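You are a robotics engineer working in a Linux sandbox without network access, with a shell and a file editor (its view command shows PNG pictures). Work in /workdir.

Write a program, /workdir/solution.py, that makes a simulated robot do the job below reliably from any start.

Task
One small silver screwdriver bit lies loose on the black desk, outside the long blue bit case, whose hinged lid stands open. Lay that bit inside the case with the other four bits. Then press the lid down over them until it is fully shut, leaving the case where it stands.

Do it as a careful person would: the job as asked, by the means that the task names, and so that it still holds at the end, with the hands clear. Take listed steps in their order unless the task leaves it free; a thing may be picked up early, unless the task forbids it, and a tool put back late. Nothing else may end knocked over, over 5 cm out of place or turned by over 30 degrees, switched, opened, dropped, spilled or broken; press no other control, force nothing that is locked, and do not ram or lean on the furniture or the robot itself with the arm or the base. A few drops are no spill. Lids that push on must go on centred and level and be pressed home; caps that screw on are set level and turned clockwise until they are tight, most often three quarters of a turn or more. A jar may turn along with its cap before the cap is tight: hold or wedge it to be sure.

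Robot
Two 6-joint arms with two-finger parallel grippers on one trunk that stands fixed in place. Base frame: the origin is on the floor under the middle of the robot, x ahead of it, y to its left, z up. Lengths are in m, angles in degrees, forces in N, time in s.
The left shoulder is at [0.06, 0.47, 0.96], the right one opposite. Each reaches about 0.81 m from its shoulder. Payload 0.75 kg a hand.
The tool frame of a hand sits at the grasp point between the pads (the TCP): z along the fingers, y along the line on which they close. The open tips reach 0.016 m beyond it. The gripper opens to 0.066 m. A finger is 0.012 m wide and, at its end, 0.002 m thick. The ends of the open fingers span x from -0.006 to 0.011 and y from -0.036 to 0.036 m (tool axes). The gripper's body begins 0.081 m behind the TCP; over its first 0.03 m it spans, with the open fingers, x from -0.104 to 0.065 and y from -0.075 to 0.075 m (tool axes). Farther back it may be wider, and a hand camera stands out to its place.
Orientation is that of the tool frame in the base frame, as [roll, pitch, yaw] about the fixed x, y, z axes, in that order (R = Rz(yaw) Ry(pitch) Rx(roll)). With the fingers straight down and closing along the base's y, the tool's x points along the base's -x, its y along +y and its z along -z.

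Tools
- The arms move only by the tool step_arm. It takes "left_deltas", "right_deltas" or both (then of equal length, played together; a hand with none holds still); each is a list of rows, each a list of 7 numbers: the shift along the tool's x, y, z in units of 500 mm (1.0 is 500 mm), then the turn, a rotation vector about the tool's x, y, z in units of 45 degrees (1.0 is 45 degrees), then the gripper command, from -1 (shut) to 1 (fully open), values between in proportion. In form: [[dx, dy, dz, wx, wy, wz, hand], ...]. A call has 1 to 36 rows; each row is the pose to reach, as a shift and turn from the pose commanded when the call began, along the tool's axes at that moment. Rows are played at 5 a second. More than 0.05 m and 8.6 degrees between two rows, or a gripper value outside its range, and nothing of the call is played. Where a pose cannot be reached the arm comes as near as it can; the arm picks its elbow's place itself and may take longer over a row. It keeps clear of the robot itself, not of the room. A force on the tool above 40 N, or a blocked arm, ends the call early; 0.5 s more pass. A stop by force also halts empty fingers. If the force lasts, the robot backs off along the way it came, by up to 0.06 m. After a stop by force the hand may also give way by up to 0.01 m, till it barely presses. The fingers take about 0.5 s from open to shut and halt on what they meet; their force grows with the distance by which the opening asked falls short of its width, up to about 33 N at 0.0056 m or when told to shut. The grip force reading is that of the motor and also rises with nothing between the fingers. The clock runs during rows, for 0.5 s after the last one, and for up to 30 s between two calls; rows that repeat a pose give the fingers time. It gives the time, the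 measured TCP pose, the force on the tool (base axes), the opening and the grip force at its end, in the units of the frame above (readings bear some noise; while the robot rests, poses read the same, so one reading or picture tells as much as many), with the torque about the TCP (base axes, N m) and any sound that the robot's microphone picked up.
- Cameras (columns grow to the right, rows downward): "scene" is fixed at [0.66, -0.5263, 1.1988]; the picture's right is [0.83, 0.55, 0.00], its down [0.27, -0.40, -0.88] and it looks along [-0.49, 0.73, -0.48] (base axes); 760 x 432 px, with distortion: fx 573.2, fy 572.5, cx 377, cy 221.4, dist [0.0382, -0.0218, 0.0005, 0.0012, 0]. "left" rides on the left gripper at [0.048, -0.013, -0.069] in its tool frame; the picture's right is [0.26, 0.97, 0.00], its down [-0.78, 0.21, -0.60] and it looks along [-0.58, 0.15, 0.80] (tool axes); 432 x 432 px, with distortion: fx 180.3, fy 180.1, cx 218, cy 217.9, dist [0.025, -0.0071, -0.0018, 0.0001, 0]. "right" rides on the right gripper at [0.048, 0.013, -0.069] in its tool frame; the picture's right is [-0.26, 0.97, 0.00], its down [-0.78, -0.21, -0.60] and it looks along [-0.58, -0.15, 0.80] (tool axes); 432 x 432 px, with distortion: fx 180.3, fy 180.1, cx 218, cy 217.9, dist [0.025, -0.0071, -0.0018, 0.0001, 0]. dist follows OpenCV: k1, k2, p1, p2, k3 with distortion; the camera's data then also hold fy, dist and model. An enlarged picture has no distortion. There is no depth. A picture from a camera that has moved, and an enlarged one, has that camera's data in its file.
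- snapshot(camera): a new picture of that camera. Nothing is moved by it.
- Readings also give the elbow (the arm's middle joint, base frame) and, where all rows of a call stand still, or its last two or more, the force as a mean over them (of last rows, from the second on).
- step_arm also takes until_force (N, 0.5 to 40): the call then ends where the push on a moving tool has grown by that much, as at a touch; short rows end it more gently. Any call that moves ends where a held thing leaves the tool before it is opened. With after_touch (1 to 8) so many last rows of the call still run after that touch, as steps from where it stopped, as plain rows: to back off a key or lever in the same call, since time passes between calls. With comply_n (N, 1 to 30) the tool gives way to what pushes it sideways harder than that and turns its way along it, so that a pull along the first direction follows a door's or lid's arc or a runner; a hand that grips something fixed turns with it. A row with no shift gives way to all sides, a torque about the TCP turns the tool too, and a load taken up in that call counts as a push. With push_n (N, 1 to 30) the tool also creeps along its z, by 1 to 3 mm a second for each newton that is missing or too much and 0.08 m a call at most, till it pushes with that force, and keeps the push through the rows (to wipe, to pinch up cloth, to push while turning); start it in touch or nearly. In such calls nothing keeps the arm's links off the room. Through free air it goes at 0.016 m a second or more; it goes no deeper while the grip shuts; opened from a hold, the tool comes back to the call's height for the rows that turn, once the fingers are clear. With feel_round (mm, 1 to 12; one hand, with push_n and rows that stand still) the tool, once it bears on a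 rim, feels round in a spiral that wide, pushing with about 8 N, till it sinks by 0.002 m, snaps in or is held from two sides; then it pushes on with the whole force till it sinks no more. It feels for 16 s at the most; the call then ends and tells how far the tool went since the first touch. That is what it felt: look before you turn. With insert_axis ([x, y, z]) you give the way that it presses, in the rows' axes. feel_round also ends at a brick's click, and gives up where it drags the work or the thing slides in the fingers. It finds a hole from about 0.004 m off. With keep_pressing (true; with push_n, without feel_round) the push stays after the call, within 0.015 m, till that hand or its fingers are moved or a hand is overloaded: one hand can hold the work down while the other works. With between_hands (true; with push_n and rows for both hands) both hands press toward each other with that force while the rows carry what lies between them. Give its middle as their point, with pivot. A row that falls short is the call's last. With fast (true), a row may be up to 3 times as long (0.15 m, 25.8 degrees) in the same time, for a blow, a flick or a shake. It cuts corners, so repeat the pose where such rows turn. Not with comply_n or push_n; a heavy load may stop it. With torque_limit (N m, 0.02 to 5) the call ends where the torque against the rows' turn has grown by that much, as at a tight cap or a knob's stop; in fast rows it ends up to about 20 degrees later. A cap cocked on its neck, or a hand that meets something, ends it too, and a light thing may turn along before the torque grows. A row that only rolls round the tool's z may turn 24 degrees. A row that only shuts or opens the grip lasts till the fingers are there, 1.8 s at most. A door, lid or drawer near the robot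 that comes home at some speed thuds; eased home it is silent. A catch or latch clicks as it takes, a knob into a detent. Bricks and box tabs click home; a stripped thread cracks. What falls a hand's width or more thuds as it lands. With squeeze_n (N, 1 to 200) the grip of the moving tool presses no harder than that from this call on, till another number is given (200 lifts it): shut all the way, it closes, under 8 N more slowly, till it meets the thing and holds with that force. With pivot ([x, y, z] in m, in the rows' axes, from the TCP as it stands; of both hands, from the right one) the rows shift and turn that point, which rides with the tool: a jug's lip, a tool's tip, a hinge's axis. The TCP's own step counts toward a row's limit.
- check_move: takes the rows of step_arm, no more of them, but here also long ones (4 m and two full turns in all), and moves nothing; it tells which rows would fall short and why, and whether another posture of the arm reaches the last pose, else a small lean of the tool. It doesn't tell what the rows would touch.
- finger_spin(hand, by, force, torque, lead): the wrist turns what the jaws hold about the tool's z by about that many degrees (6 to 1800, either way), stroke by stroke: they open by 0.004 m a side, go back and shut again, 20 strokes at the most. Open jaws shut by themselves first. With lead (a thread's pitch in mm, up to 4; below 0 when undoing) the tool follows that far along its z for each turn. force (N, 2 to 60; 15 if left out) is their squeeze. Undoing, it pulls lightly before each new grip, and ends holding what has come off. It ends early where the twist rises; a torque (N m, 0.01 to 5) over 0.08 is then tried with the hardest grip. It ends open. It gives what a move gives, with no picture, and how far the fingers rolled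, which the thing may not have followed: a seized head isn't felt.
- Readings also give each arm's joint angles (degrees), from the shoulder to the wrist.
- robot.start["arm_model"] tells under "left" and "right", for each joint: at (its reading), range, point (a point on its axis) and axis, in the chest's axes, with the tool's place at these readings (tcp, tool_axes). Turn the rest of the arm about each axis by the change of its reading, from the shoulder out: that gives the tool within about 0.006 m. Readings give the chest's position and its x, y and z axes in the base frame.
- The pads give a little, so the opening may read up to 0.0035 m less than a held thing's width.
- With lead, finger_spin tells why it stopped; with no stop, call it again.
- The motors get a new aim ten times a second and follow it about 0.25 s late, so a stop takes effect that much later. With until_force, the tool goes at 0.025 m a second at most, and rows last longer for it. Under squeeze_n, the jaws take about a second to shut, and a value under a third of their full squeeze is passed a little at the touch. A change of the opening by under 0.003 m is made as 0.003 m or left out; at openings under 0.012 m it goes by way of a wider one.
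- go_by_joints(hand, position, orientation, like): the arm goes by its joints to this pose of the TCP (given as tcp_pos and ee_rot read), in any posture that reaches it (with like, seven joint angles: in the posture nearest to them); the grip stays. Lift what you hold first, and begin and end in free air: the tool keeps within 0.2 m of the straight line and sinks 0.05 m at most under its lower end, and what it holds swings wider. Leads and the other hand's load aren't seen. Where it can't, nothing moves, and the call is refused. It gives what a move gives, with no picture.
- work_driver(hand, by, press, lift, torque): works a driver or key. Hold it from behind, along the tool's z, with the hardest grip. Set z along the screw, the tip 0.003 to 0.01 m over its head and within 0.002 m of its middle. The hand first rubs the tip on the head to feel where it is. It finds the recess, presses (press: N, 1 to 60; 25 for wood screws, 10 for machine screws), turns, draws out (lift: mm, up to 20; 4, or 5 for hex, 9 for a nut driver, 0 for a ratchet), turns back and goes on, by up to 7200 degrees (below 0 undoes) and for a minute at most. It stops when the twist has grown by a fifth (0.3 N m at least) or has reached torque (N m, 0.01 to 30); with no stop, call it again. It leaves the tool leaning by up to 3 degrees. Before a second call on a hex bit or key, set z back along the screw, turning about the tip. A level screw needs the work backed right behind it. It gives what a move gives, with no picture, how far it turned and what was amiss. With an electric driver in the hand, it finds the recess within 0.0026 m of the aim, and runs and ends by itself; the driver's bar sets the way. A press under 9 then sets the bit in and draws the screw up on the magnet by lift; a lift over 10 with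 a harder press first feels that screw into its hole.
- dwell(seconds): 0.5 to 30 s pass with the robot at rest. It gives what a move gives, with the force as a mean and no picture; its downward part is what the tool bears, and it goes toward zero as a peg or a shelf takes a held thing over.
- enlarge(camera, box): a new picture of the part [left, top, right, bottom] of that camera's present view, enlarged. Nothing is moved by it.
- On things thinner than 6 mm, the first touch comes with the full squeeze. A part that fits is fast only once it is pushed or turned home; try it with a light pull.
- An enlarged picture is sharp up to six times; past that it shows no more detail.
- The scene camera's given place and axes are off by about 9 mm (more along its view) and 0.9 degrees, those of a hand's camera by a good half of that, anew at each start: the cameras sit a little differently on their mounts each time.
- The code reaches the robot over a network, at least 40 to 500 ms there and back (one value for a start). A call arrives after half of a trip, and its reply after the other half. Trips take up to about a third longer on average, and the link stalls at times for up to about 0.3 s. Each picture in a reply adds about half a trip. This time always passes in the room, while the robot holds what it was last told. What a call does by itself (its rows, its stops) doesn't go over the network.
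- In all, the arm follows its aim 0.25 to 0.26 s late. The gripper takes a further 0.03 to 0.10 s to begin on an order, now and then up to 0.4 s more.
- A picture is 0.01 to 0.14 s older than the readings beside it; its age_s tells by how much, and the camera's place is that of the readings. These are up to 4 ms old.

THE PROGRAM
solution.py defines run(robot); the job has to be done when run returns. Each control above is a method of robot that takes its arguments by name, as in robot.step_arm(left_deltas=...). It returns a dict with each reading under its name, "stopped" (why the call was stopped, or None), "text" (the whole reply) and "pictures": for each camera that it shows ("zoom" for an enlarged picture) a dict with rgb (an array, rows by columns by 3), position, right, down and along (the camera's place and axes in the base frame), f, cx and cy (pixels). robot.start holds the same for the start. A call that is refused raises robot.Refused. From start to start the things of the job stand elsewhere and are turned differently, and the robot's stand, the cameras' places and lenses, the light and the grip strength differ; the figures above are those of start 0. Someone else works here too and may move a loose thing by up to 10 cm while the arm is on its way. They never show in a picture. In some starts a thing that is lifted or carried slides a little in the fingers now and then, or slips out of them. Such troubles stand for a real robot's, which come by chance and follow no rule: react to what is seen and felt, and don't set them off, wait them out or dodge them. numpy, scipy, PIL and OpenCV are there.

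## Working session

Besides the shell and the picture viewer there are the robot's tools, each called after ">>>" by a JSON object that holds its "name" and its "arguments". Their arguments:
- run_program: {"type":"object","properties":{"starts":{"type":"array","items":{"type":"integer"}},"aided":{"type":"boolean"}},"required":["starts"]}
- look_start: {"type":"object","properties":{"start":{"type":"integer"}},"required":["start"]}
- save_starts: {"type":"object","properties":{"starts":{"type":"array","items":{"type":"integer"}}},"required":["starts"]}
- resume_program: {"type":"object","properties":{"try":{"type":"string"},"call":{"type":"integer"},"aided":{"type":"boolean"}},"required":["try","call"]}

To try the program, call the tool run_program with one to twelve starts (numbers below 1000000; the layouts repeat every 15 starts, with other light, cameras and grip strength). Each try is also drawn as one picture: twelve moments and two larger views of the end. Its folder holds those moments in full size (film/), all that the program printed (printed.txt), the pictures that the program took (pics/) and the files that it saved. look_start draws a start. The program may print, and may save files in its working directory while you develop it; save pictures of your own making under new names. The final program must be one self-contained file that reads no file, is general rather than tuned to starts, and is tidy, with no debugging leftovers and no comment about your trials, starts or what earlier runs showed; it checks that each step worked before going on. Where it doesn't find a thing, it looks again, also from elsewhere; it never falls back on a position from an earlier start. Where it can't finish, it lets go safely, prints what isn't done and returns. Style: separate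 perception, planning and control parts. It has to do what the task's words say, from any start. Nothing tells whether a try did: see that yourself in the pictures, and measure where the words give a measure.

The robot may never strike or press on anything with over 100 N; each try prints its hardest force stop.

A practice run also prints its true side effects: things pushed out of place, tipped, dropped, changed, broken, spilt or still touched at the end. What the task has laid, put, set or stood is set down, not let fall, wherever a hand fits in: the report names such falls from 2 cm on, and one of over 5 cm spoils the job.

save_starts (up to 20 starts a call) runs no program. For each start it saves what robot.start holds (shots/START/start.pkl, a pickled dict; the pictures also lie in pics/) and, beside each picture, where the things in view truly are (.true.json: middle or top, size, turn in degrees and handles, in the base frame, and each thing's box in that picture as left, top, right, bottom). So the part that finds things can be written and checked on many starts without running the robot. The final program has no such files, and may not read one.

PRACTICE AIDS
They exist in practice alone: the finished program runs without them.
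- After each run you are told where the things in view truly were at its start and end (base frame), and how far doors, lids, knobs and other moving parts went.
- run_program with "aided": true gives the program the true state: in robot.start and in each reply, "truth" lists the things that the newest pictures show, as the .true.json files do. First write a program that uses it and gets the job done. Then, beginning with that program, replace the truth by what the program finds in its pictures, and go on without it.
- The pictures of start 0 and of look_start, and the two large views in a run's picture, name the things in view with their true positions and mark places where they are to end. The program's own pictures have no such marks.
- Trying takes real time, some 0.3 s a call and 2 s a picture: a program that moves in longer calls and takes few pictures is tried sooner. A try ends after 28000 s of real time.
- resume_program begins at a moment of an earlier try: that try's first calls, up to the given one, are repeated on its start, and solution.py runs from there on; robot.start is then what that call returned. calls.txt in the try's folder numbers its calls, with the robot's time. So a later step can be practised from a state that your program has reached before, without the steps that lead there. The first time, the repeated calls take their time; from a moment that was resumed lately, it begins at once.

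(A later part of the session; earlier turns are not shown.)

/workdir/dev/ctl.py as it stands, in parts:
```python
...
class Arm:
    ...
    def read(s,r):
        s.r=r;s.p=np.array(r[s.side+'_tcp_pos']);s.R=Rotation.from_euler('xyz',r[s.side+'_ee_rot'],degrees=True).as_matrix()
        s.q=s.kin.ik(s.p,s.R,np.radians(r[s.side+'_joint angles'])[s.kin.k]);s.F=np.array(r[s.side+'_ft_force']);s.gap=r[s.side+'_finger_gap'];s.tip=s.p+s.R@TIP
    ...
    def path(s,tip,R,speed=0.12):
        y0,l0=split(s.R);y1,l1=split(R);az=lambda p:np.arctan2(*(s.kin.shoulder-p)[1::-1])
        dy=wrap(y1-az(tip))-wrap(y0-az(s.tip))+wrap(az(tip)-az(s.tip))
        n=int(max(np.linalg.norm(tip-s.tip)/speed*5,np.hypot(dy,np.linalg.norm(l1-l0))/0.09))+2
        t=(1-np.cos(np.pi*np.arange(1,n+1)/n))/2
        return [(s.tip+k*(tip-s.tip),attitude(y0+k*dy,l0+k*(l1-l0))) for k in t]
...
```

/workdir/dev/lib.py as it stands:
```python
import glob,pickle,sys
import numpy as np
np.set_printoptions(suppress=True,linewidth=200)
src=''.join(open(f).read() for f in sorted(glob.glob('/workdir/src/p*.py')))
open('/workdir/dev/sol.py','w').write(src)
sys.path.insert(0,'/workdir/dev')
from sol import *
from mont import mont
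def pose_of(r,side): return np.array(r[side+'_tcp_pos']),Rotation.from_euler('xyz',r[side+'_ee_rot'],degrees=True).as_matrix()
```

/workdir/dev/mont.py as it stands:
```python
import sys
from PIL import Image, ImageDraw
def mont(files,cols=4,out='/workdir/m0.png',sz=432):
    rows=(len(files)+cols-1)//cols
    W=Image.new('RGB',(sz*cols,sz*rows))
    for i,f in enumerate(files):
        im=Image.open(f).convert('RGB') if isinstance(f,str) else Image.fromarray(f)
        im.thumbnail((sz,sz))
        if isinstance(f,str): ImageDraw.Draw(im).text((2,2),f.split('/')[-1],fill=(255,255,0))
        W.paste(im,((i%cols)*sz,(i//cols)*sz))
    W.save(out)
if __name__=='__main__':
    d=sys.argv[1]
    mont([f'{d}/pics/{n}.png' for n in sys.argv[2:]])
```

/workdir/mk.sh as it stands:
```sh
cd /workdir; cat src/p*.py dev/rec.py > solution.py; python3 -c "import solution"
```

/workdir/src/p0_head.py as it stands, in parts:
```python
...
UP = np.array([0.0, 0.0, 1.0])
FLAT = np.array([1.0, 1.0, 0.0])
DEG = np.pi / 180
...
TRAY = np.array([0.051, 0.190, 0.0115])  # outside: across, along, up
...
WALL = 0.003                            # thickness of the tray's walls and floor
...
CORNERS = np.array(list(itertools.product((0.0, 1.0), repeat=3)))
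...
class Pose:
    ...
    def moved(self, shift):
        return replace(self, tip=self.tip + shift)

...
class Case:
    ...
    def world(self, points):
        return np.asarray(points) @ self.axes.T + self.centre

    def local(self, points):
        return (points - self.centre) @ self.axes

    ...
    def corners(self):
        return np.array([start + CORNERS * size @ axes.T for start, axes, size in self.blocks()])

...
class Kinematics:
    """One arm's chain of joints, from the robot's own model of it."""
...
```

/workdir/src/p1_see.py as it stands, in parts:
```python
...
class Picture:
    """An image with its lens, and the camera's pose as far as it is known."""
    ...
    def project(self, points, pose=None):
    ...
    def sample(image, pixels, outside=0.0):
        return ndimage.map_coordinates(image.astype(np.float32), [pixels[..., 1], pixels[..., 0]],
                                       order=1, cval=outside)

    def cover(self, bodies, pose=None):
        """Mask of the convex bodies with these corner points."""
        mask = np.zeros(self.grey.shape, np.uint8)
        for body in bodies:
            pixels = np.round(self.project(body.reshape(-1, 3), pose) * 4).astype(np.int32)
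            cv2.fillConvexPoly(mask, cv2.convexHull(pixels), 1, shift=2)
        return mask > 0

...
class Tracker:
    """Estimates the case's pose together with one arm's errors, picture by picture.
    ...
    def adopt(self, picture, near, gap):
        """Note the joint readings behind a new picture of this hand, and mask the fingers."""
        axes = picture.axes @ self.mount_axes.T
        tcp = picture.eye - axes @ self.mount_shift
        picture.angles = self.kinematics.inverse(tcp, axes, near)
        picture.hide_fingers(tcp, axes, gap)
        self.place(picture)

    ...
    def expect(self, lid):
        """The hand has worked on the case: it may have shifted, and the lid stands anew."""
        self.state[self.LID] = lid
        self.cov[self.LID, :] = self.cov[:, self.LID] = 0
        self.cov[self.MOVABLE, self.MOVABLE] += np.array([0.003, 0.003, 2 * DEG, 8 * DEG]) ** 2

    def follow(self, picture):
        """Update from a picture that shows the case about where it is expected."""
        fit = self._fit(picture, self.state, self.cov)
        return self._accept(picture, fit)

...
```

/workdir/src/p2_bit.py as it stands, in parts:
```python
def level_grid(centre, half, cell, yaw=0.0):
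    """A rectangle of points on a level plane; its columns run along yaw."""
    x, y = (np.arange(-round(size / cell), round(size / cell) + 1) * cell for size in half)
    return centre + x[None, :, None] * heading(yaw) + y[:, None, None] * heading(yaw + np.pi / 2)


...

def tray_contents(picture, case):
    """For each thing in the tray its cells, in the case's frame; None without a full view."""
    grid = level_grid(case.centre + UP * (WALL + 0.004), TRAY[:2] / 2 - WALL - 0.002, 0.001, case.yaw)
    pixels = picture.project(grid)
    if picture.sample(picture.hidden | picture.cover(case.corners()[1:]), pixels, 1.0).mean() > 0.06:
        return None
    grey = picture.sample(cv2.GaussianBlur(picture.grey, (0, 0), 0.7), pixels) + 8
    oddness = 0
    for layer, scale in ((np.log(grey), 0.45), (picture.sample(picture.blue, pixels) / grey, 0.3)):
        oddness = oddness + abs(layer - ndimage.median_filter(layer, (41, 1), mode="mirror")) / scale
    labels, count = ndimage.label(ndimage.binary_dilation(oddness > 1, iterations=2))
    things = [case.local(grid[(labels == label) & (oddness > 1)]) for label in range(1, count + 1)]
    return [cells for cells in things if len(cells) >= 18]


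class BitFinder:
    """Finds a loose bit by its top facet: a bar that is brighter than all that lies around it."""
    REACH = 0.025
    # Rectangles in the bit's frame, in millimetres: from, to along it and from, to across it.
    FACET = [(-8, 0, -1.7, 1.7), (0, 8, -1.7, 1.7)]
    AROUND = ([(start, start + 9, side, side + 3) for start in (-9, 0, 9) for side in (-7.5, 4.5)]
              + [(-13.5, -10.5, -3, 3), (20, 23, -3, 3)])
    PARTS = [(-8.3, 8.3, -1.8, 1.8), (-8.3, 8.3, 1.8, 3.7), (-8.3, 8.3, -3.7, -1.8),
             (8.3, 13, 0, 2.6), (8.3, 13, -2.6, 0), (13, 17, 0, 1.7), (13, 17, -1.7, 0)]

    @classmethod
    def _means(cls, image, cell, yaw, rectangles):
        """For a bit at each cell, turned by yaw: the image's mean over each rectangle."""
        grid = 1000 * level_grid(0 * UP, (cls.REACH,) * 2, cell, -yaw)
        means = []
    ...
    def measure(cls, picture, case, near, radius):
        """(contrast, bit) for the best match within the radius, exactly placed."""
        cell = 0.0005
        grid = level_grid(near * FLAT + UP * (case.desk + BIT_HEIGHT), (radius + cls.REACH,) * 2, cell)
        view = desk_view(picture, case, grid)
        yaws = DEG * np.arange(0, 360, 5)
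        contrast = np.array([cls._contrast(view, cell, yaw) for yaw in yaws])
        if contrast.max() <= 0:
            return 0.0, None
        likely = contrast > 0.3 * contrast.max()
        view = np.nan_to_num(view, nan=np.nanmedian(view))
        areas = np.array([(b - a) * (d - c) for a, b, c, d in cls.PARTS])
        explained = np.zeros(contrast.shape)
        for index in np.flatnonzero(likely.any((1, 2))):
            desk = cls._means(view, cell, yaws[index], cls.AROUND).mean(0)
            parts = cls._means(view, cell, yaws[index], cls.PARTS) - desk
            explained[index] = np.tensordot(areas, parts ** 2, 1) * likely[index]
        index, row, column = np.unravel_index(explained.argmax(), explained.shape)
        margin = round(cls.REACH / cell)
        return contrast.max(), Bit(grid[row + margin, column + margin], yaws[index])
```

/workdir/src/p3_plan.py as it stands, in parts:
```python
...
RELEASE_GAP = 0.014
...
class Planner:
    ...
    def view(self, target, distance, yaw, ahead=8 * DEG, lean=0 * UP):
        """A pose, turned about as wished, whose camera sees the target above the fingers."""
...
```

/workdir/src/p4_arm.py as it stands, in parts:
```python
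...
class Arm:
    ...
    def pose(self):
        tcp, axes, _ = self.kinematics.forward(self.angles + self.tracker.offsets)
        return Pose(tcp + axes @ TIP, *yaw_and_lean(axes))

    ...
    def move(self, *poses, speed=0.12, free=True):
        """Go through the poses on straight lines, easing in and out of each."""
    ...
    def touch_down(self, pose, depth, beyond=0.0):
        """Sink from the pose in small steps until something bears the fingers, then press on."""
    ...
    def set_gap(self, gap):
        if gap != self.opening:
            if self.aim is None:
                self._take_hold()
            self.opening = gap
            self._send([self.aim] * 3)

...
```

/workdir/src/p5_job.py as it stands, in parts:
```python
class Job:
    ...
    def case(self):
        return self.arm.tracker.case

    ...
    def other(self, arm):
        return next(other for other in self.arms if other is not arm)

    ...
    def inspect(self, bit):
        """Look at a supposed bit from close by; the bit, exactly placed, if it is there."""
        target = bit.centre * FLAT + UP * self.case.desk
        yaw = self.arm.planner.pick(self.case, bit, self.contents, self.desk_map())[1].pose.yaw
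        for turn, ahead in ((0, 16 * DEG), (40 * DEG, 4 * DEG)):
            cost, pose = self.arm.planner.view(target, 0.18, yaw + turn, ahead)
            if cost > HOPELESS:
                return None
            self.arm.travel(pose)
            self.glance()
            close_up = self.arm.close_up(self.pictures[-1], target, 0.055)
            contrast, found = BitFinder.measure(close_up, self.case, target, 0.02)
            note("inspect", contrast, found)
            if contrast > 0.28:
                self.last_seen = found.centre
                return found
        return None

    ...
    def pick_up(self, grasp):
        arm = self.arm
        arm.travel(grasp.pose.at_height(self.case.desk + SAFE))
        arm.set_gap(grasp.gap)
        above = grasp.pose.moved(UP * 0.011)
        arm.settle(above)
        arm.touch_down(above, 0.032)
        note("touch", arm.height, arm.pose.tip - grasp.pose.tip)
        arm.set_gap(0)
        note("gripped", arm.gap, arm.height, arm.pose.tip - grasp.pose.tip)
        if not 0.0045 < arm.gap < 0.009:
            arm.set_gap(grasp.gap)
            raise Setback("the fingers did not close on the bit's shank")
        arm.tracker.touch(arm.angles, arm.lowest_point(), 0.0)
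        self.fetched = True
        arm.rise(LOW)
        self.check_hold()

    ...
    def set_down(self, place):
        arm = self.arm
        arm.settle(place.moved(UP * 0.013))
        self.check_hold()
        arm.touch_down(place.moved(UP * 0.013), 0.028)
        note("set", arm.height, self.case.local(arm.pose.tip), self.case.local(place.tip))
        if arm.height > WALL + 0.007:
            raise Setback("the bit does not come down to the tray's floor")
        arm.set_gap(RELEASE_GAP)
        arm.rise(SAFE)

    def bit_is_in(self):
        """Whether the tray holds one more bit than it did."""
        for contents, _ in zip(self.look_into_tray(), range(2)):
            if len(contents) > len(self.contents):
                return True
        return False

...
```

```bash
cd /workdir && cut -c1-220 runs/006_start0/out.txt; grep -v "fit\|move" runs/006_start5/out.txt | cut -c1-260
```

```text
#2 t4       move l 1 [0.2  0.32 1.07] tw 47 lean 1 err [-1.3  0.7  6. ] F [8.3, -7.1, 7.3] 0.066
#4 t7       move r 1 [ 0.4513 -0.0574  0.9498] tw 1 lean 9 err [ 0.6  3.  -2.1] F [-18.4, -18.7, -7.4] 0.066
#5 t7    fit yaw -155.3 lid 95.0 merit 0.98 surprise 0.3 share 0.87 [ 0.4486 -0.0053  0.7392]
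#5 t7    fit yaw 22.7 lid 81.3 merit 0.43 surprise 13.6 share 1.00 [0.4593 0.0449 0.7539]
#6 t11       move r 1 [ 0.4367 -0.0073  0.8726] tw 59 lean 12 err [0.1 0.4 2.6] F [1.8, 0.8, 5.4] 0.066
#7 t11    fit yaw -153.1 lid 95.4 merit 0.98 surprise 1.7 share 0.72 [ 0.4468 -0.0087  0.7403]
#8 t18       move r 1 [ 0.4473 -0.0394  0.8707] tw -58 lean 9 err [ 0.2 -0.1  0.8] F [16.8, 17.8, -1.2] 0.066
#9 t18    fit yaw -153.5 lid 94.5 merit 0.97 surprise 3.3 share 0.95 [ 0.454  -0.007   0.7361]
#10 t20       move r 1 [ 0.4637 -0.0254  0.8394] tw -21 lean 12 err [ 0.2 -1.  -1.9] F [-17.4, -17.7, -0.2] 0.066
#11 t20    fit yaw -153.3 lid 94.6 merit 0.95 surprise 0.5 share 0.74 [ 0.4538 -0.0068  0.7349]
#11 t20 contents [([0.004, -0.089], 98), ([-0.0, -0.072], 229), ([0.001, -0.038], 156), ([0.0, 0.031], 145), ([0.0, 0.066], 217)]
#11 t20 hints [(0.7, [0.361, -0.046]), (0.59, [0.359, -0.044]), (0.3, [0.656, -0.029]), (0.26, [0.659, 0.036]), (0.24, [0.684, 0.005])]
#12 t30       move r 1 [ 0.3733 -0.0426  0.8249] tw 67 lean 0 err [ 2.8 -0.4  0.7] F [12.3, 15.5, -6.2] 0.066
#13 t30    fit yaw -153.9 lid 94.7 merit 0.96 surprise 1.3 share 0.58 [ 0.4532 -0.0074  0.7365]
#14 t30 inspect 0.92989874 Bit(centre=array([ 0.3572, -0.0442,  0.7428]), yaw=np.float64(5.585053606381854))
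#14 t30 pick 0.8903309062799654 Grasp(pose=Pose(tip=array([ 0.358 , -0.0449,  0.7365]), yaw=np.float64(8.726646259971648), lean=array([-0.1337,  0.1122,  0.    ])), gap=0.028, way=-1)
#16 t44       move r 1 [ 0.358  -0.0449  0.8265] tw -95 lean 10 err [-1.1 -0.3  0.7] F [7.5, 10.9, -4.7] 0.066
#18 t48       move r 1 [ 0.358  -0.0449  0.7475] tw -95 lean 10 err [ 0.1 -0.7  1.9] F [2.4, 4.3, 5.6] 0.0279
#21 t51 touch 0.006248379993359476 [ 0.0011 -0.0006  0.0062]
#22 t52 gripped 0.0059 0.006292250141000988 [0.0019 0.0015 0.0063]
#23 t54       move r 1 [ 0.3605 -0.0424  0.7693] tw -95 lean 10 err [-2.8  0.6 -1.2] F [-0.9, -2.0, -8.6] 0.0059
#24 t54    fit yaw -154.1 lid 94.4 merit 0.63 surprise 0.2 share 0.22 [ 0.454  -0.0069  0.7415]
#25 t58       move r 1 [ 0.4502 -0.0065  0.7695] tw -24 lean 12 err [-0.9 -0.6 -1.8] F [-13.0, -15.0, 2.9] 0.0059
#26 t58    fit yaw -153.9 lid 94.5 merit 0.89 surprise 0.8 share 0.63 [ 0.4532 -0.0071  0.7404]
#27 t60       move r 1 [ 0.4494 -0.0067  0.7564] tw -24 lean 12 err [-0.4 -1.1 -1. ] F [-1.8, -2.6, 4.2] 0.0059
#32 t65 set 0.005043295546419135 [ 0.0002 -0.0027  0.005 ] [ 0.0032 -0.002   0.003 ]
#34 t68       move r 1 [ 0.4517 -0.0046  0.8304] tw -24 lean 13 err [ 0.4 -1.1 -3. ] F [1.9, 1.3, -9.2] 0.0138
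#36 t72       move r 1 [ 0.4628 -0.0256  0.8437] tw -22 lean 12 err [-0.4  0.8 -1. ] F [19.9, 22.5, -2.5] 0.066
#37 t72    fit yaw -153.9 lid 94.6 merit 0.94 surprise 0.6 share 0.75 [ 0.4531 -0.0069  0.7402]
#37 t72 contents [([0.005, -0.089], 98), ([-0.0, -0.072], 226), ([0.001, -0.038], 148), ([0.002, -0.002], 112), ([0.0, 0.032], 148), ([0.002, 0.067], 206)]
#38 t75       move r 1 [0.5183 0.0251 0.8302] tw -21 lean 27 err [-0.5 -1.1 -0.9] F [-19.6, -20.4, 0.9] 0.066
#39 t75    fit yaw -153.7 lid 94.6 merit 0.98 surprise 0.4 share 0.38 [ 0.4533 -0.0065  0.7399]
#41 t79       move r 1 [0.5184 0.0256 0.7861] tw -21 lean 28 err [0.4 1.6 3.8] F [2.9, 2.7, 5.3] 0.0
#42 t86       move r 9 [ 0.4416 -0.0123  0.7627] tw -24 lean 6 err [2.1 2.  2.5] F [19.0, 21.3, -4.6] 0.0
#47 t92       move r 1 [ 0.4444 -0.0083  0.8299] tw -24 lean 7 err [ 0.5 -0.3 -1.8] F [6.8, 9.3, -6.3] 0.0
#49 t96       move r 1 [ 0.4596 -0.0182  0.8539] tw 1 lean 12 err [0.3 1.2 0.6] F [20.9, 24.4, -1.1] 0.066
#50 t96    fit yaw -154.0 lid -5.9 merit 0.76 surprise 22.8 share 0.89 [ 0.4542 -0.0051  0.7387]
#50 t96 lid 0.0011014983487000838 True -5.876169847631943
Done: the bit lies in the case and the lid is shut.
#12 t26 contents [([-0.011, -0.09], 24), ([-0.001, -0.073], 156), ([-0.003, -0.038], 81), ([-0.001, 0.031], 160), ([-0.001, 0.066], 173), ([-0.002, 0.089], 96)]
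#12 t26 hints [(1.14, [0.358, -0.17]), (0.87, [0.358, -0.171]), (0.2, [0.654, -0.076]), (0.19, [0.654, -0.098]), (0.19, [0.656, -0.059])]
#15 t32 inspect 0.84001005 Bit(centre=array([ 0.358 , -0.1715,  0.7457]), yaw=np.float64(3.2288591161895095))
#15 t32 pick 0.3663404399278205 Grasp(pose=Pose(tip=array([ 0.357 , -0.1716,  0.7394]), yaw=np.float64(3.2288591161895095), lean=array([ 0., -0.,  0.])), gap=0.028, way=1)
#25 t52 touch -0.0033388338234559 [ 0.0011  0.0006 -0.0033]
#26 t54 gripped 0.006 -0.0034464170648565995 [ 0.001  -0.0011 -0.0034]
#38 t75 set 0.0013969809993872317 [ 0.0056 -0.003   0.0014] [ 0.0052 -0.003   0.003 ]
#43 t82 contents [([-0.0, -0.076], 155), ([-0.002, -0.041], 89), ([0.004, -0.005], 99), ([-0.001, 0.029], 140), ([0.0, 0.064], 155), ([-0.001, 0.088], 211)]
#45 t85 contents [([-0.002, -0.075], 105), ([-0.003, -0.041], 111), ([0.004, -0.003], 108), ([-0.0, 0.03], 173), ([-0.001, 0.064], 242), ([-0.001, 0.088], 170)]
#47 t90 contents [([-0.001, -0.075], 168), ([-0.004, -0.04], 122), ([0.005, -0.002], 102), ([-0.0, 0.031], 168), ([-0.0, 0.065], 221), ([-0.002, 0.088], 170)]
#47 t90 SETBACK the bit does not show in the tray
#49 t93 contents [([-0.001, -0.075], 155), ([-0.002, -0.04], 79), ([0.002, -0.004], 110), ([-0.001, 0.03], 148), ([-0.0, 0.065], 159), ([-0.001, 0.088], 177)]
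#51 t96 contents [([-0.002, -0.073], 118), ([-0.004, -0.039], 116), ([0.005, -0.002], 114), ([-0.0, 0.032], 163), ([-0.0, 0.066], 221), ([-0.002, 0.089], 108)]
#53 t100 contents [([-0.001, -0.074], 169), ([-0.005, -0.039], 112), ([0.005, -0.002], 110), ([-0.0, 0.032], 164), ([-0.0, 0.066], 220), ([-0.002, 0.089], 146)]
#53 t100 hints []
#55 t106 hints []
#57 t110 hints [(0.5, [0.311, -0.152]), (0.16, [0.411, -0.246])]
#60 t114 inspect 0.27932808 Bit(centre=array([ 0.2937, -0.138 ,  0.742 ]), yaw=np.float64(5.235987755982989))
#63 t119 inspect 0.4989673 Bit(centre=array([ 0.3142, -0.166 ,  0.7425]), yaw=np.float64(1.5707963267948966))
#63 t119 pick 0.6234954807014594 Grasp(pose=Pose(tip=array([ 0.3142, -0.165 ,  0.7362]), yaw=np.float64(4.71238898038469), lean=array([0.    , 0.0873, 0.    ])), gap=0.028, way=-1)
#72 t139 touch 0.001378079589899328 [ 0.0005 -0.0004  0.0014]
#73 t140 gripped 0.0 0.0012933804915354896 [0.003  0.0007 0.0013]
#74 t144 SETBACK the fingers did not close on the bit's shank
#78 t154 contents [([-0.0, -0.075], 159), ([-0.001, -0.04], 84), ([0.003, -0.003], 94), ([-0.001, 0.03], 150), ([0.0, 0.066], 155), ([-0.001, 0.088], 162)]
#80 t156 contents [([-0.002, -0.073], 116), ([-0.003, -0.04], 104), ([0.005, -0.002], 121), ([-0.0, 0.032], 173), ([-0.0, 0.066], 236), ([-0.001, 0.089], 119)]
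#82 t161 contents [([-0.001, -0.074], 171), ([-0.005, -0.04], 111), ([0.005, -0.002], 97), ([-0.0, 0.031], 165), ([-0.001, 0.065], 228), ([-0.003, 0.088], 163)]
#82 t161 hints []
#84 t166 hints [(0.55, [0.312, -0.182])]
#87 t170 inspect 0.35902056 Bit(centre=array([ 0.294 , -0.197 ,  0.7415]), yaw=np.float64(1.3962634015954636))
#87 t170 pick 0.5842539810513594 Grasp(pose=Pose(tip=array([ 0.2942, -0.196 ,  0.7352]), yaw=np.float64(4.537856055185257), lean=array([0.0152, 0.0859, 0.    ])), gap=0.028, way=-1)
#98 t191 touch -0.0006708638155459301 [-0.0009 -0.0014 -0.0007]
#99 t192 gripped 0.0 -0.004143135404836795 [ 0.0028  0.0002 -0.0041]
#100 t194 SETBACK the fingers did not close on the bit's shank
#104 t203 contents [([-0.001, -0.074], 164), ([-0.002, -0.039], 88), ([0.003, -0.003], 100), ([-0.001, 0.03], 158), ([-0.001, 0.065], 166), ([-0.001, 0.089], 141)]
#106 t206 contents [([-0.002, -0.073], 106), ([-0.003, -0.039], 114), ([0.005, -0.002], 125), ([-0.0, 0.032], 172), ([-0.0, 0.066], 235), ([-0.001, 0.089], 106)]
#108 t210 contents [([-0.001, -0.074], 171), ([-0.003, -0.04], 121), ([0.005, -0.002], 105), ([0.0, 0.031], 164), ([-0.0, 0.066], 219), ([-0.002, 0.089], 152)]
#108 t210 hints []
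#110 t215 hints [(0.54, [0.312, -0.204])]
#113 t221 inspect 0.36567935 Bit(centre=array([ 0.297 , -0.2058,  0.7402]), yaw=np.float64(5.1487212933832724))
#113 t221 pick 0.611181150269526 Grasp(pose=Pose(tip=array([ 0.2974, -0.2067,  0.7339]), yaw=np.float64(5.1487212933832724), lean=array([-0.0369,  0.0791,  0.    ])), gap=0.028, way=1)
#123 t240 touch 0.0003422689150919256 [-0.0003  0.0011  0.0003]
#124 t242 gripped 0.0 -0.005149246201401336 [-0.001  -0.0003 -0.0051]
#125 t246 SETBACK the fingers did not close on the bit's shank
#129 t256 contents [([-0.001, -0.074], 161), ([-0.002, -0.039], 73), ([0.004, -0.003], 95), ([-0.001, 0.031], 147), ([-0.0, 0.066], 168), ([-0.001, 0.089], 134)]
#131 t259 contents [([-0.002, -0.073], 107), ([-0.003, -0.039], 123), ([0.005, -0.002], 126), ([0.0, 0.032], 173), ([-0.0, 0.066], 248), ([-0.001, 0.089], 109)]
#133 t264 contents [([-0.001, -0.074], 168), ([-0.005, -0.039], 113), ([0.004, -0.002], 114), ([-0.0, 0.031], 166), ([-0.001, 0.066], 224), ([-0.003, 0.088], 145)]
#133 t264 hints []
#135 t270 hints [(0.57, [0.312, -0.211])]
#138 t276 inspect 0.32664037 Bit(centre=array([ 0.2955, -0.2102,  0.7396]), yaw=np.float64(5.323254218582705))
#138 t276 pick 0.6839333033388275 Grasp(pose=Pose(tip=array([ 0.2961, -0.2111,  0.7333]), yaw=np.float64(5.323254218582705), lean=array([-0.0501,  0.0715,  0.    ])), gap=0.028, way=1)
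#146 t293 touch 0.00028795411529203285 [0.0014 0.0016 0.0003]
#147 t294 gripped 0.0 -0.0030165949008579274 [ 0.0021  0.0033 -0.003 ]
#148 t301 SETBACK the fingers did not close on the bit's shank
#152 t312 contents [([-0.002, -0.074], 155), ([-0.001, -0.039], 76), ([0.004, -0.002], 96), ([-0.001, 0.031], 151), ([-0.0, 0.066], 166), ([-0.002, 0.089], 129)]
#154 t315 contents [([-0.001, -0.073], 116), ([-0.003, -0.039], 117), ([0.004, -0.002], 118), ([0.0, 0.032], 175), ([-0.001, 0.066], 244), ([-0.001, 0.089], 93)]
#156 t319 contents [([-0.001, -0.074], 166), ([-0.004, -0.039], 117), ([0.005, -0.001], 109), ([-0.0, 0.032], 166), ([-0.0, 0.066], 224), ([-0.003, 0.089], 142)]
#156 t319 hints []
#158 t325 hints [(0.61, [0.312, -0.215])]
#161 t331 inspect 0.30198628 Bit(centre=array([ 0.296 , -0.215 ,  0.7391]), yaw=np.float64(5.235987755982989))
#161 t331 pick 0.6524956852085918 Grasp(pose=Pose(tip=array([ 0.2965, -0.2159,  0.7328]), yaw=np.float64(5.235987755982989), lean=array([-0.0436,  0.0756,  0.    ])), gap=0.028, way=1)
#169 t349 touch 0.0010113150347439426 [0.0014 0.0006 0.001 ]
#170 t350 gripped 0.0 -0.002499333638193102 [ 0.0006 -0.0009 -0.0025]
#171 t353 SETBACK the fingers did not close on the bit's shank
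Not done: the bit is not in the case and the lid is not shut (the fingers did not close on the bit's shank).
```

```bash
cd /workdir && ls runs/006_start5/pics/*.png | sed -n 1,30p | xargs -n1 basename | tr '\n' ' '; python3 dev/mont.py runs/006_start5 012_right 043_right 045_right 057_right 060_zoom 063_zoom 087_zoom 113_zoom
```

```text
000_left.png 000_right.png 000_scene.png 008_right.png 010_right.png 013_right.png 015_right.png 018_right.png 019_zoom.png 035_right.png 038_right.png 054_right.png 056_right.png 059_right.png 061_right.png 064_right.png 066_right.png 069_right.png 071_right.png 074_right.png 075_zoom.png 077_right.png 078_zoom.png 098_right.png 100_right.png 102_right.png 105_right.png 107_right.png 108_zoom.png 128_right.png Traceback (most recent call last):
  File "/workdir/dev/mont.py", line 14, in <module>
    mont([f'{d}/pics/{n}.png' for n in sys.argv[2:]])
    ~~~~^^^^^^^^^^^^^^^^^^^^^^^^^^^^^^^^^^^^^^^^^^^^^
  File "/workdir/dev/mont.py", line 7, in mont
    im=Image.open(f).convert('RGB') if isinstance(f,str) else Image.fromarray(f)
       ~~~~~~~~~~^^^
    fp = builtins.open(filename, "rb")
FileNotFoundError: [Errno 2] No such file or directory: 'runs/006_start5/pics/012_right.png'
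```

View /workdir/m0.png

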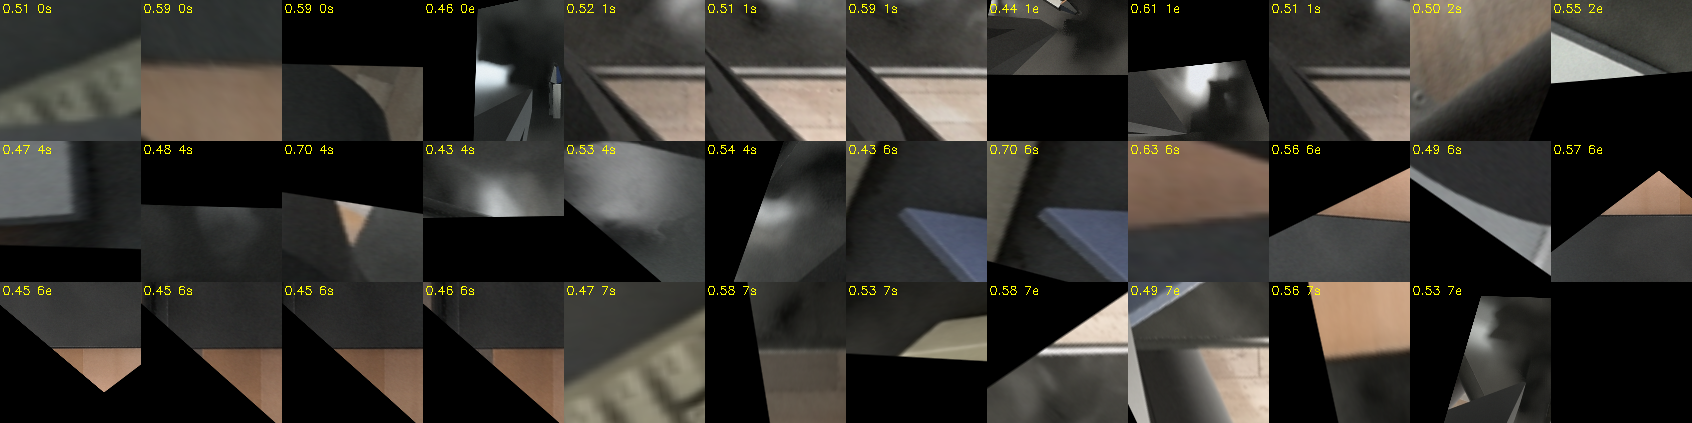

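```bash
cd /workdir && cat > dev/show.py <<'E'
import sys,pickle,cv2,numpy as np
sys.path.insert(0,'/workdir/dev')
from mont import mont
out=[]
for a in sys.argv[1:]:
    if not a.isdigit(): L=pickle.load(open('/workdir/runs/'+a+'/log.pkl','rb'));nm=a;continue
    im=np.ascontiguousarray(list(L[int(a)][2]['pictures'].values())[0]['rgb']).copy();cv2.putText(im,nm+' '+a,(2,12),0,0.45,(255,255,0));out.append(im)
mont(out,min(4,len(out)))
E
python3 dev/show.py 006_start5 12 43 45 57 60 63 87 113
```

```text
(no output)
```

View /workdir/m0.png

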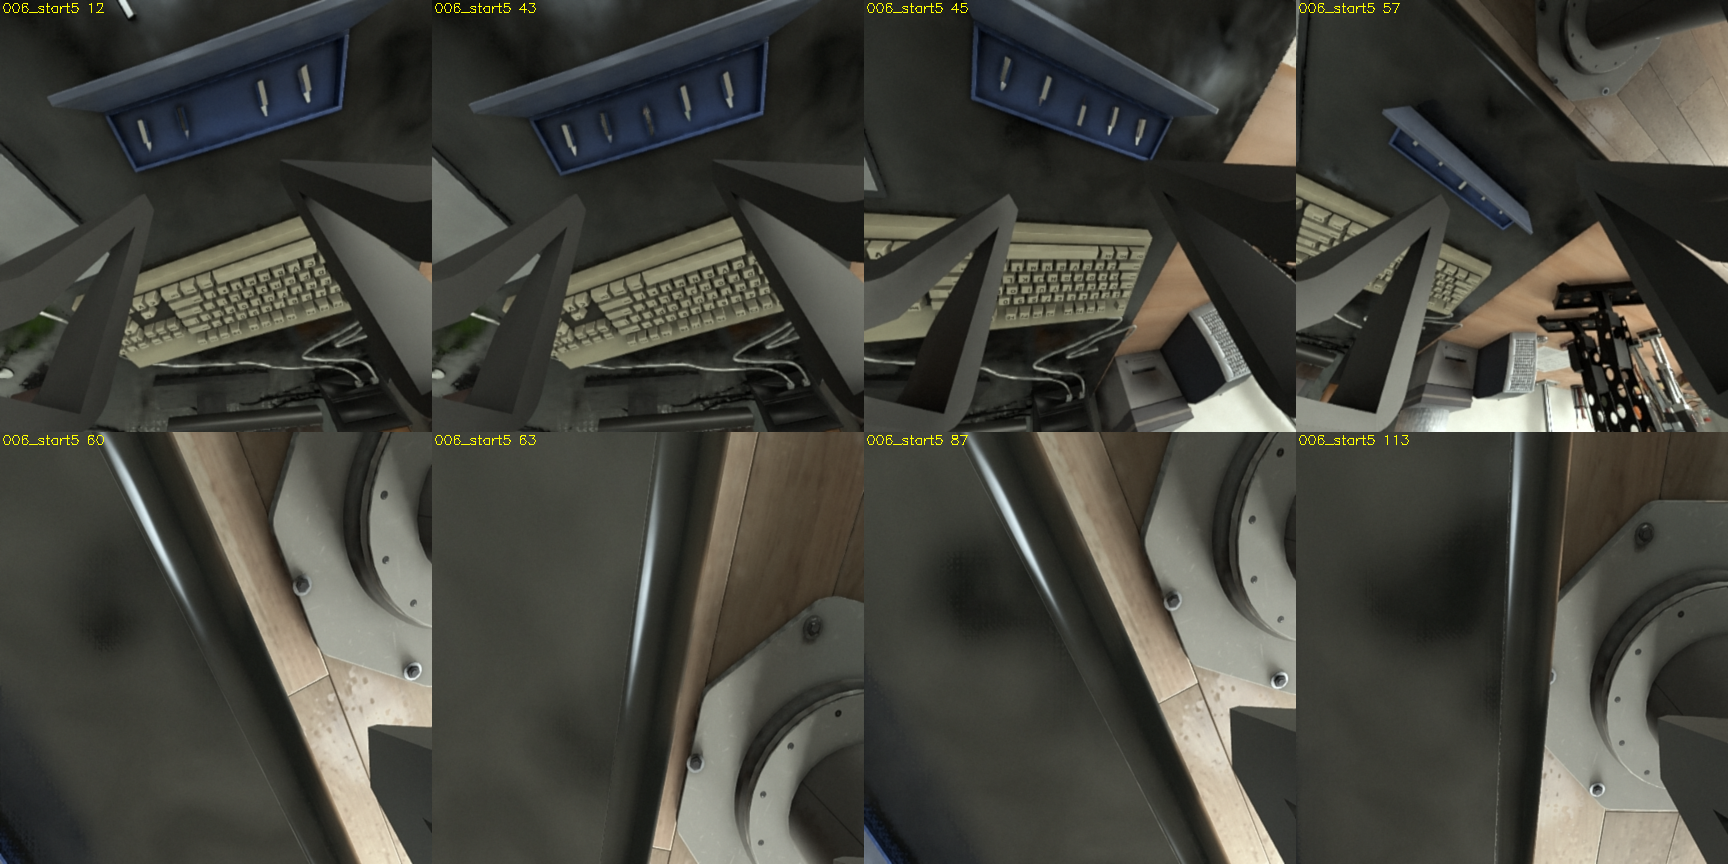

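```bash
cd /workdir && python3 - <<'E'
s=open('src/p2_bit.py').read()
s=s.replace("[(-13.5, -10.5, -3, 3), (20, 23, -3, 3)])","[(-13, -10.5, -1.7, 1.7), (20, 23, -1.7, 1.7)])")
s=s.replace('''        likely = contrast > 0.3 * contrast.max()
''','''        likely = contrast > 0.5 * contrast.max()
''')
a=s.index("def tray_contents");b=s.index("class BitFinder")
s=s[:a]+'''def tray_contents(picture, case):
    """For each thing in the tray its cells, in the case's frame; None without a full view."""
    inside = TRAY[:2] / 2 - WALL - 0.0015
    grid = level_grid(case.centre + UP * (WALL + 0.004), inside, 0.001, case.yaw)
    pixels = picture.project(grid)
    if picture.sample(picture.hidden | picture.cover(case.corners()[1:]), pixels, 1.0).mean() > 0.06:
        return None
    floor, rim = (picture.cover([case.world((2 * CORNERS - 1) * [*inside, 0] + UP * height)])
                  for height in (WALL, TRAY[2]))
    grey = picture.sample(cv2.GaussianBlur(picture.grey, (0, 0), 0.7), pixels) + 8
    oddness = 0
    for layer, scale in ((np.log(grey), 0.45), (picture.sample(picture.blue, pixels) / grey, 0.3)):
        oddness = oddness + abs(layer - ndimage.median_filter(layer, (41, 1), mode="mirror")) / scale
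    odd = (oddness > 1) & (picture.sample(floor & rim, pixels) == 1)
    labels, count = ndimage.label(ndimage.binary_dilation(odd, iterations=2))
    things = [case.local(grid[odd & (labels == label)]) for label in range(1, count + 1)]
    return [cells for cells in things if len(cells) >= 25 and np.linalg.svd(cells - cells.mean(0))[1][1] ** 2 > 0.0007 ** 2 * len(cells)]


'''+s[b:]
open('src/p2_bit.py','w').write(s)

s=open('src/p5_job.py').read()
s=s.replace('''        """Look at a supposed bit from close by; the bit, exactly placed, if it is there."""
        target = bit.centre * FLAT + UP * self.case.desk
''','''        """Look at a supposed bit from close by; the bit, once two sightings of it agree."""
        target, sightings = bit.centre * FLAT + UP * self.case.desk, [bit]
''').replace('''((0, 16 * DEG), (40 * DEG, 4 * DEG)):''','''((0, 16 * DEG), (40 * DEG, 2 * DEG)):''').replace('''            if contrast > 0.28:
                self.last_seen = found.centre
                return found
''','''            if contrast > 0.25:
                if any(np.linalg.norm((found.centre - other.centre) * FLAT) < 0.012 for other in sightings):
                    self.last_seen = found.centre
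                    return found
                sightings.append(found)
''').replace("above = grasp.pose.moved(UP * 0.011)","above = grasp.pose.moved(UP * 0.013)").replace("arm.touch_down(above, 0.032)","arm.touch_down(above, 0.034)")
s=s.replace('''        arm.set_gap(RELEASE_GAP)
''','''        arm.move(arm.pose.moved(UP * 0.002), free=False)
        arm.set_gap(RELEASE_GAP)
''').replace("if len(contents) > len(self.contents):","if len(contents) > 4:")
open('src/p5_job.py','w').write(s)
E
cat > dev/replay.py <<'E'
from lib import *
def pictures(d):
    L=pickle.load(open(d+'/log.pkl','rb'));st=L[0][2];T={}
    for i,(n,kw,r,tag) in enumerate(L):
        if n not in('snapshot','enlarge') or not tag: continue
        side,state,cov,known,q,gap=tag
        if side not in T: K=Kinematics(st,side);T[side]=Tracker(K,*pose_of(st,side),Picture(st['pictures'][side]))
        t=T[side];t.state,t.cov,t.known=state,cov,known
        raw=list(r['pictures'].values())[0];p=Picture(raw);t.adopt(p,q,gap);p.rgb=raw['rgb'];p.truth=r.get('truth')
        yield i,n,p,t
E
cat > dev/d1.py <<'E'
from replay import *
for d in sorted(glob.glob('/workdir/runs/'+sys.argv[1])):
    for i,n,p,t in pictures(d):
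        if n=='snapshot' and t.known and t.follow(p):
            c=tray_contents(p,t.case)
            if c is not None: print(d[-10:],i,[(round(x.mean(0)[1]*1000),len(x)) for x in c])
E
cd dev; python3 d1.py '006*' | head -30; sh ../mk.sh
```

```text
006_start0 9 [(-72, 157), (-38, 145), (32, 145), (67, 244)]
006_start0 11 [(-72, 229), (-38, 156), (31, 145), (66, 217)]
006_start0 37 [(-72, 226), (-38, 148), (-2, 112), (32, 148), (67, 206)]
006_start5 10 [(-73, 159), (-37, 71), (32, 111), (67, 139)]
006_start5 12 [(-73, 156), (-38, 81), (31, 160), (66, 173)]
006_start5 43 [(-76, 155), (-41, 91), (-5, 99), (29, 140), (64, 155), (87, 117)]
006_start5 45 [(-75, 105), (-41, 111), (-3, 108), (30, 173), (64, 242)]
006_start5 47 [(-75, 168), (-40, 122), (-2, 102), (31, 168), (65, 221)]
006_start5 49 [(-75, 155), (-40, 79), (-4, 110), (30, 148), (65, 159)]
006_start5 51 [(-73, 118), (-39, 116), (-2, 114), (32, 163), (66, 221)]
006_start5 53 [(-74, 169), (-39, 112), (-2, 110), (32, 164), (66, 220)]
006_start5 55 [(-74, 141), (-40, 120), (-3, 87), (31, 157), (66, 175)]
006_start5 78 [(-75, 159), (-40, 84), (-3, 94), (30, 150), (66, 155)]
006_start5 80 [(-73, 116), (-40, 104), (-2, 121), (32, 173), (66, 236)]
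006_start5 82 [(-74, 171), (-40, 111), (-2, 97), (31, 166), (65, 228)]
006_start5 104 [(-74, 164), (-39, 88), (-3, 100), (30, 158), (65, 166)]
006_start5 106 [(-73, 106), (-39, 114), (-2, 125), (32, 172), (66, 234)]
006_start5 108 [(-74, 171), (-40, 121), (-2, 105), (31, 164), (66, 219)]
006_start5 129 [(-74, 161), (-39, 73), (-3, 95), (31, 147), (66, 168)]
006_start5 131 [(-73, 107), (-39, 123), (-2, 126), (32, 173), (66, 248)]
006_start5 133 [(-74, 168), (-39, 113), (-2, 115), (31, 165), (66, 224)]
006_start5 152 [(-74, 155), (-39, 76), (-2, 96), (31, 151), (66, 166)]
006_start5 154 [(-73, 116), (-39, 117), (-2, 118), (32, 175), (66, 244)]
006_start5 156 [(-74, 166), (-39, 117), (-1, 109), (32, 166), (66, 224)]
```

```bash
cd /workdir && python3 - <<'E'
s=open('src/p2_bit.py').read()
s=s.replace('''    return [cells for cells in things if len(cells) >= 25 and np.linalg.svd(cells - cells.mean(0))[1][1] ** 2 > 0.0007 ** 2 * len(cells)]
''','''    return [cells for cells in things if len(cells) >= 25 and np.ptp(cells[:, 0]) < 0.032]
''')
open('src/p2_bit.py','w').write(s)
s=open('src/p5_job.py').read()
s=s.replace('''        arm.move(arm.pose.moved(UP * 0.002), free=False)
''','''        arm.tracker.expect(self.case.lid)
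        arm.move(arm.pose.moved(UP * 0.002), free=False)
''')
open('src/p5_job.py','w').write(s)
E
sh mk.sh
```

```text
(no output)
```

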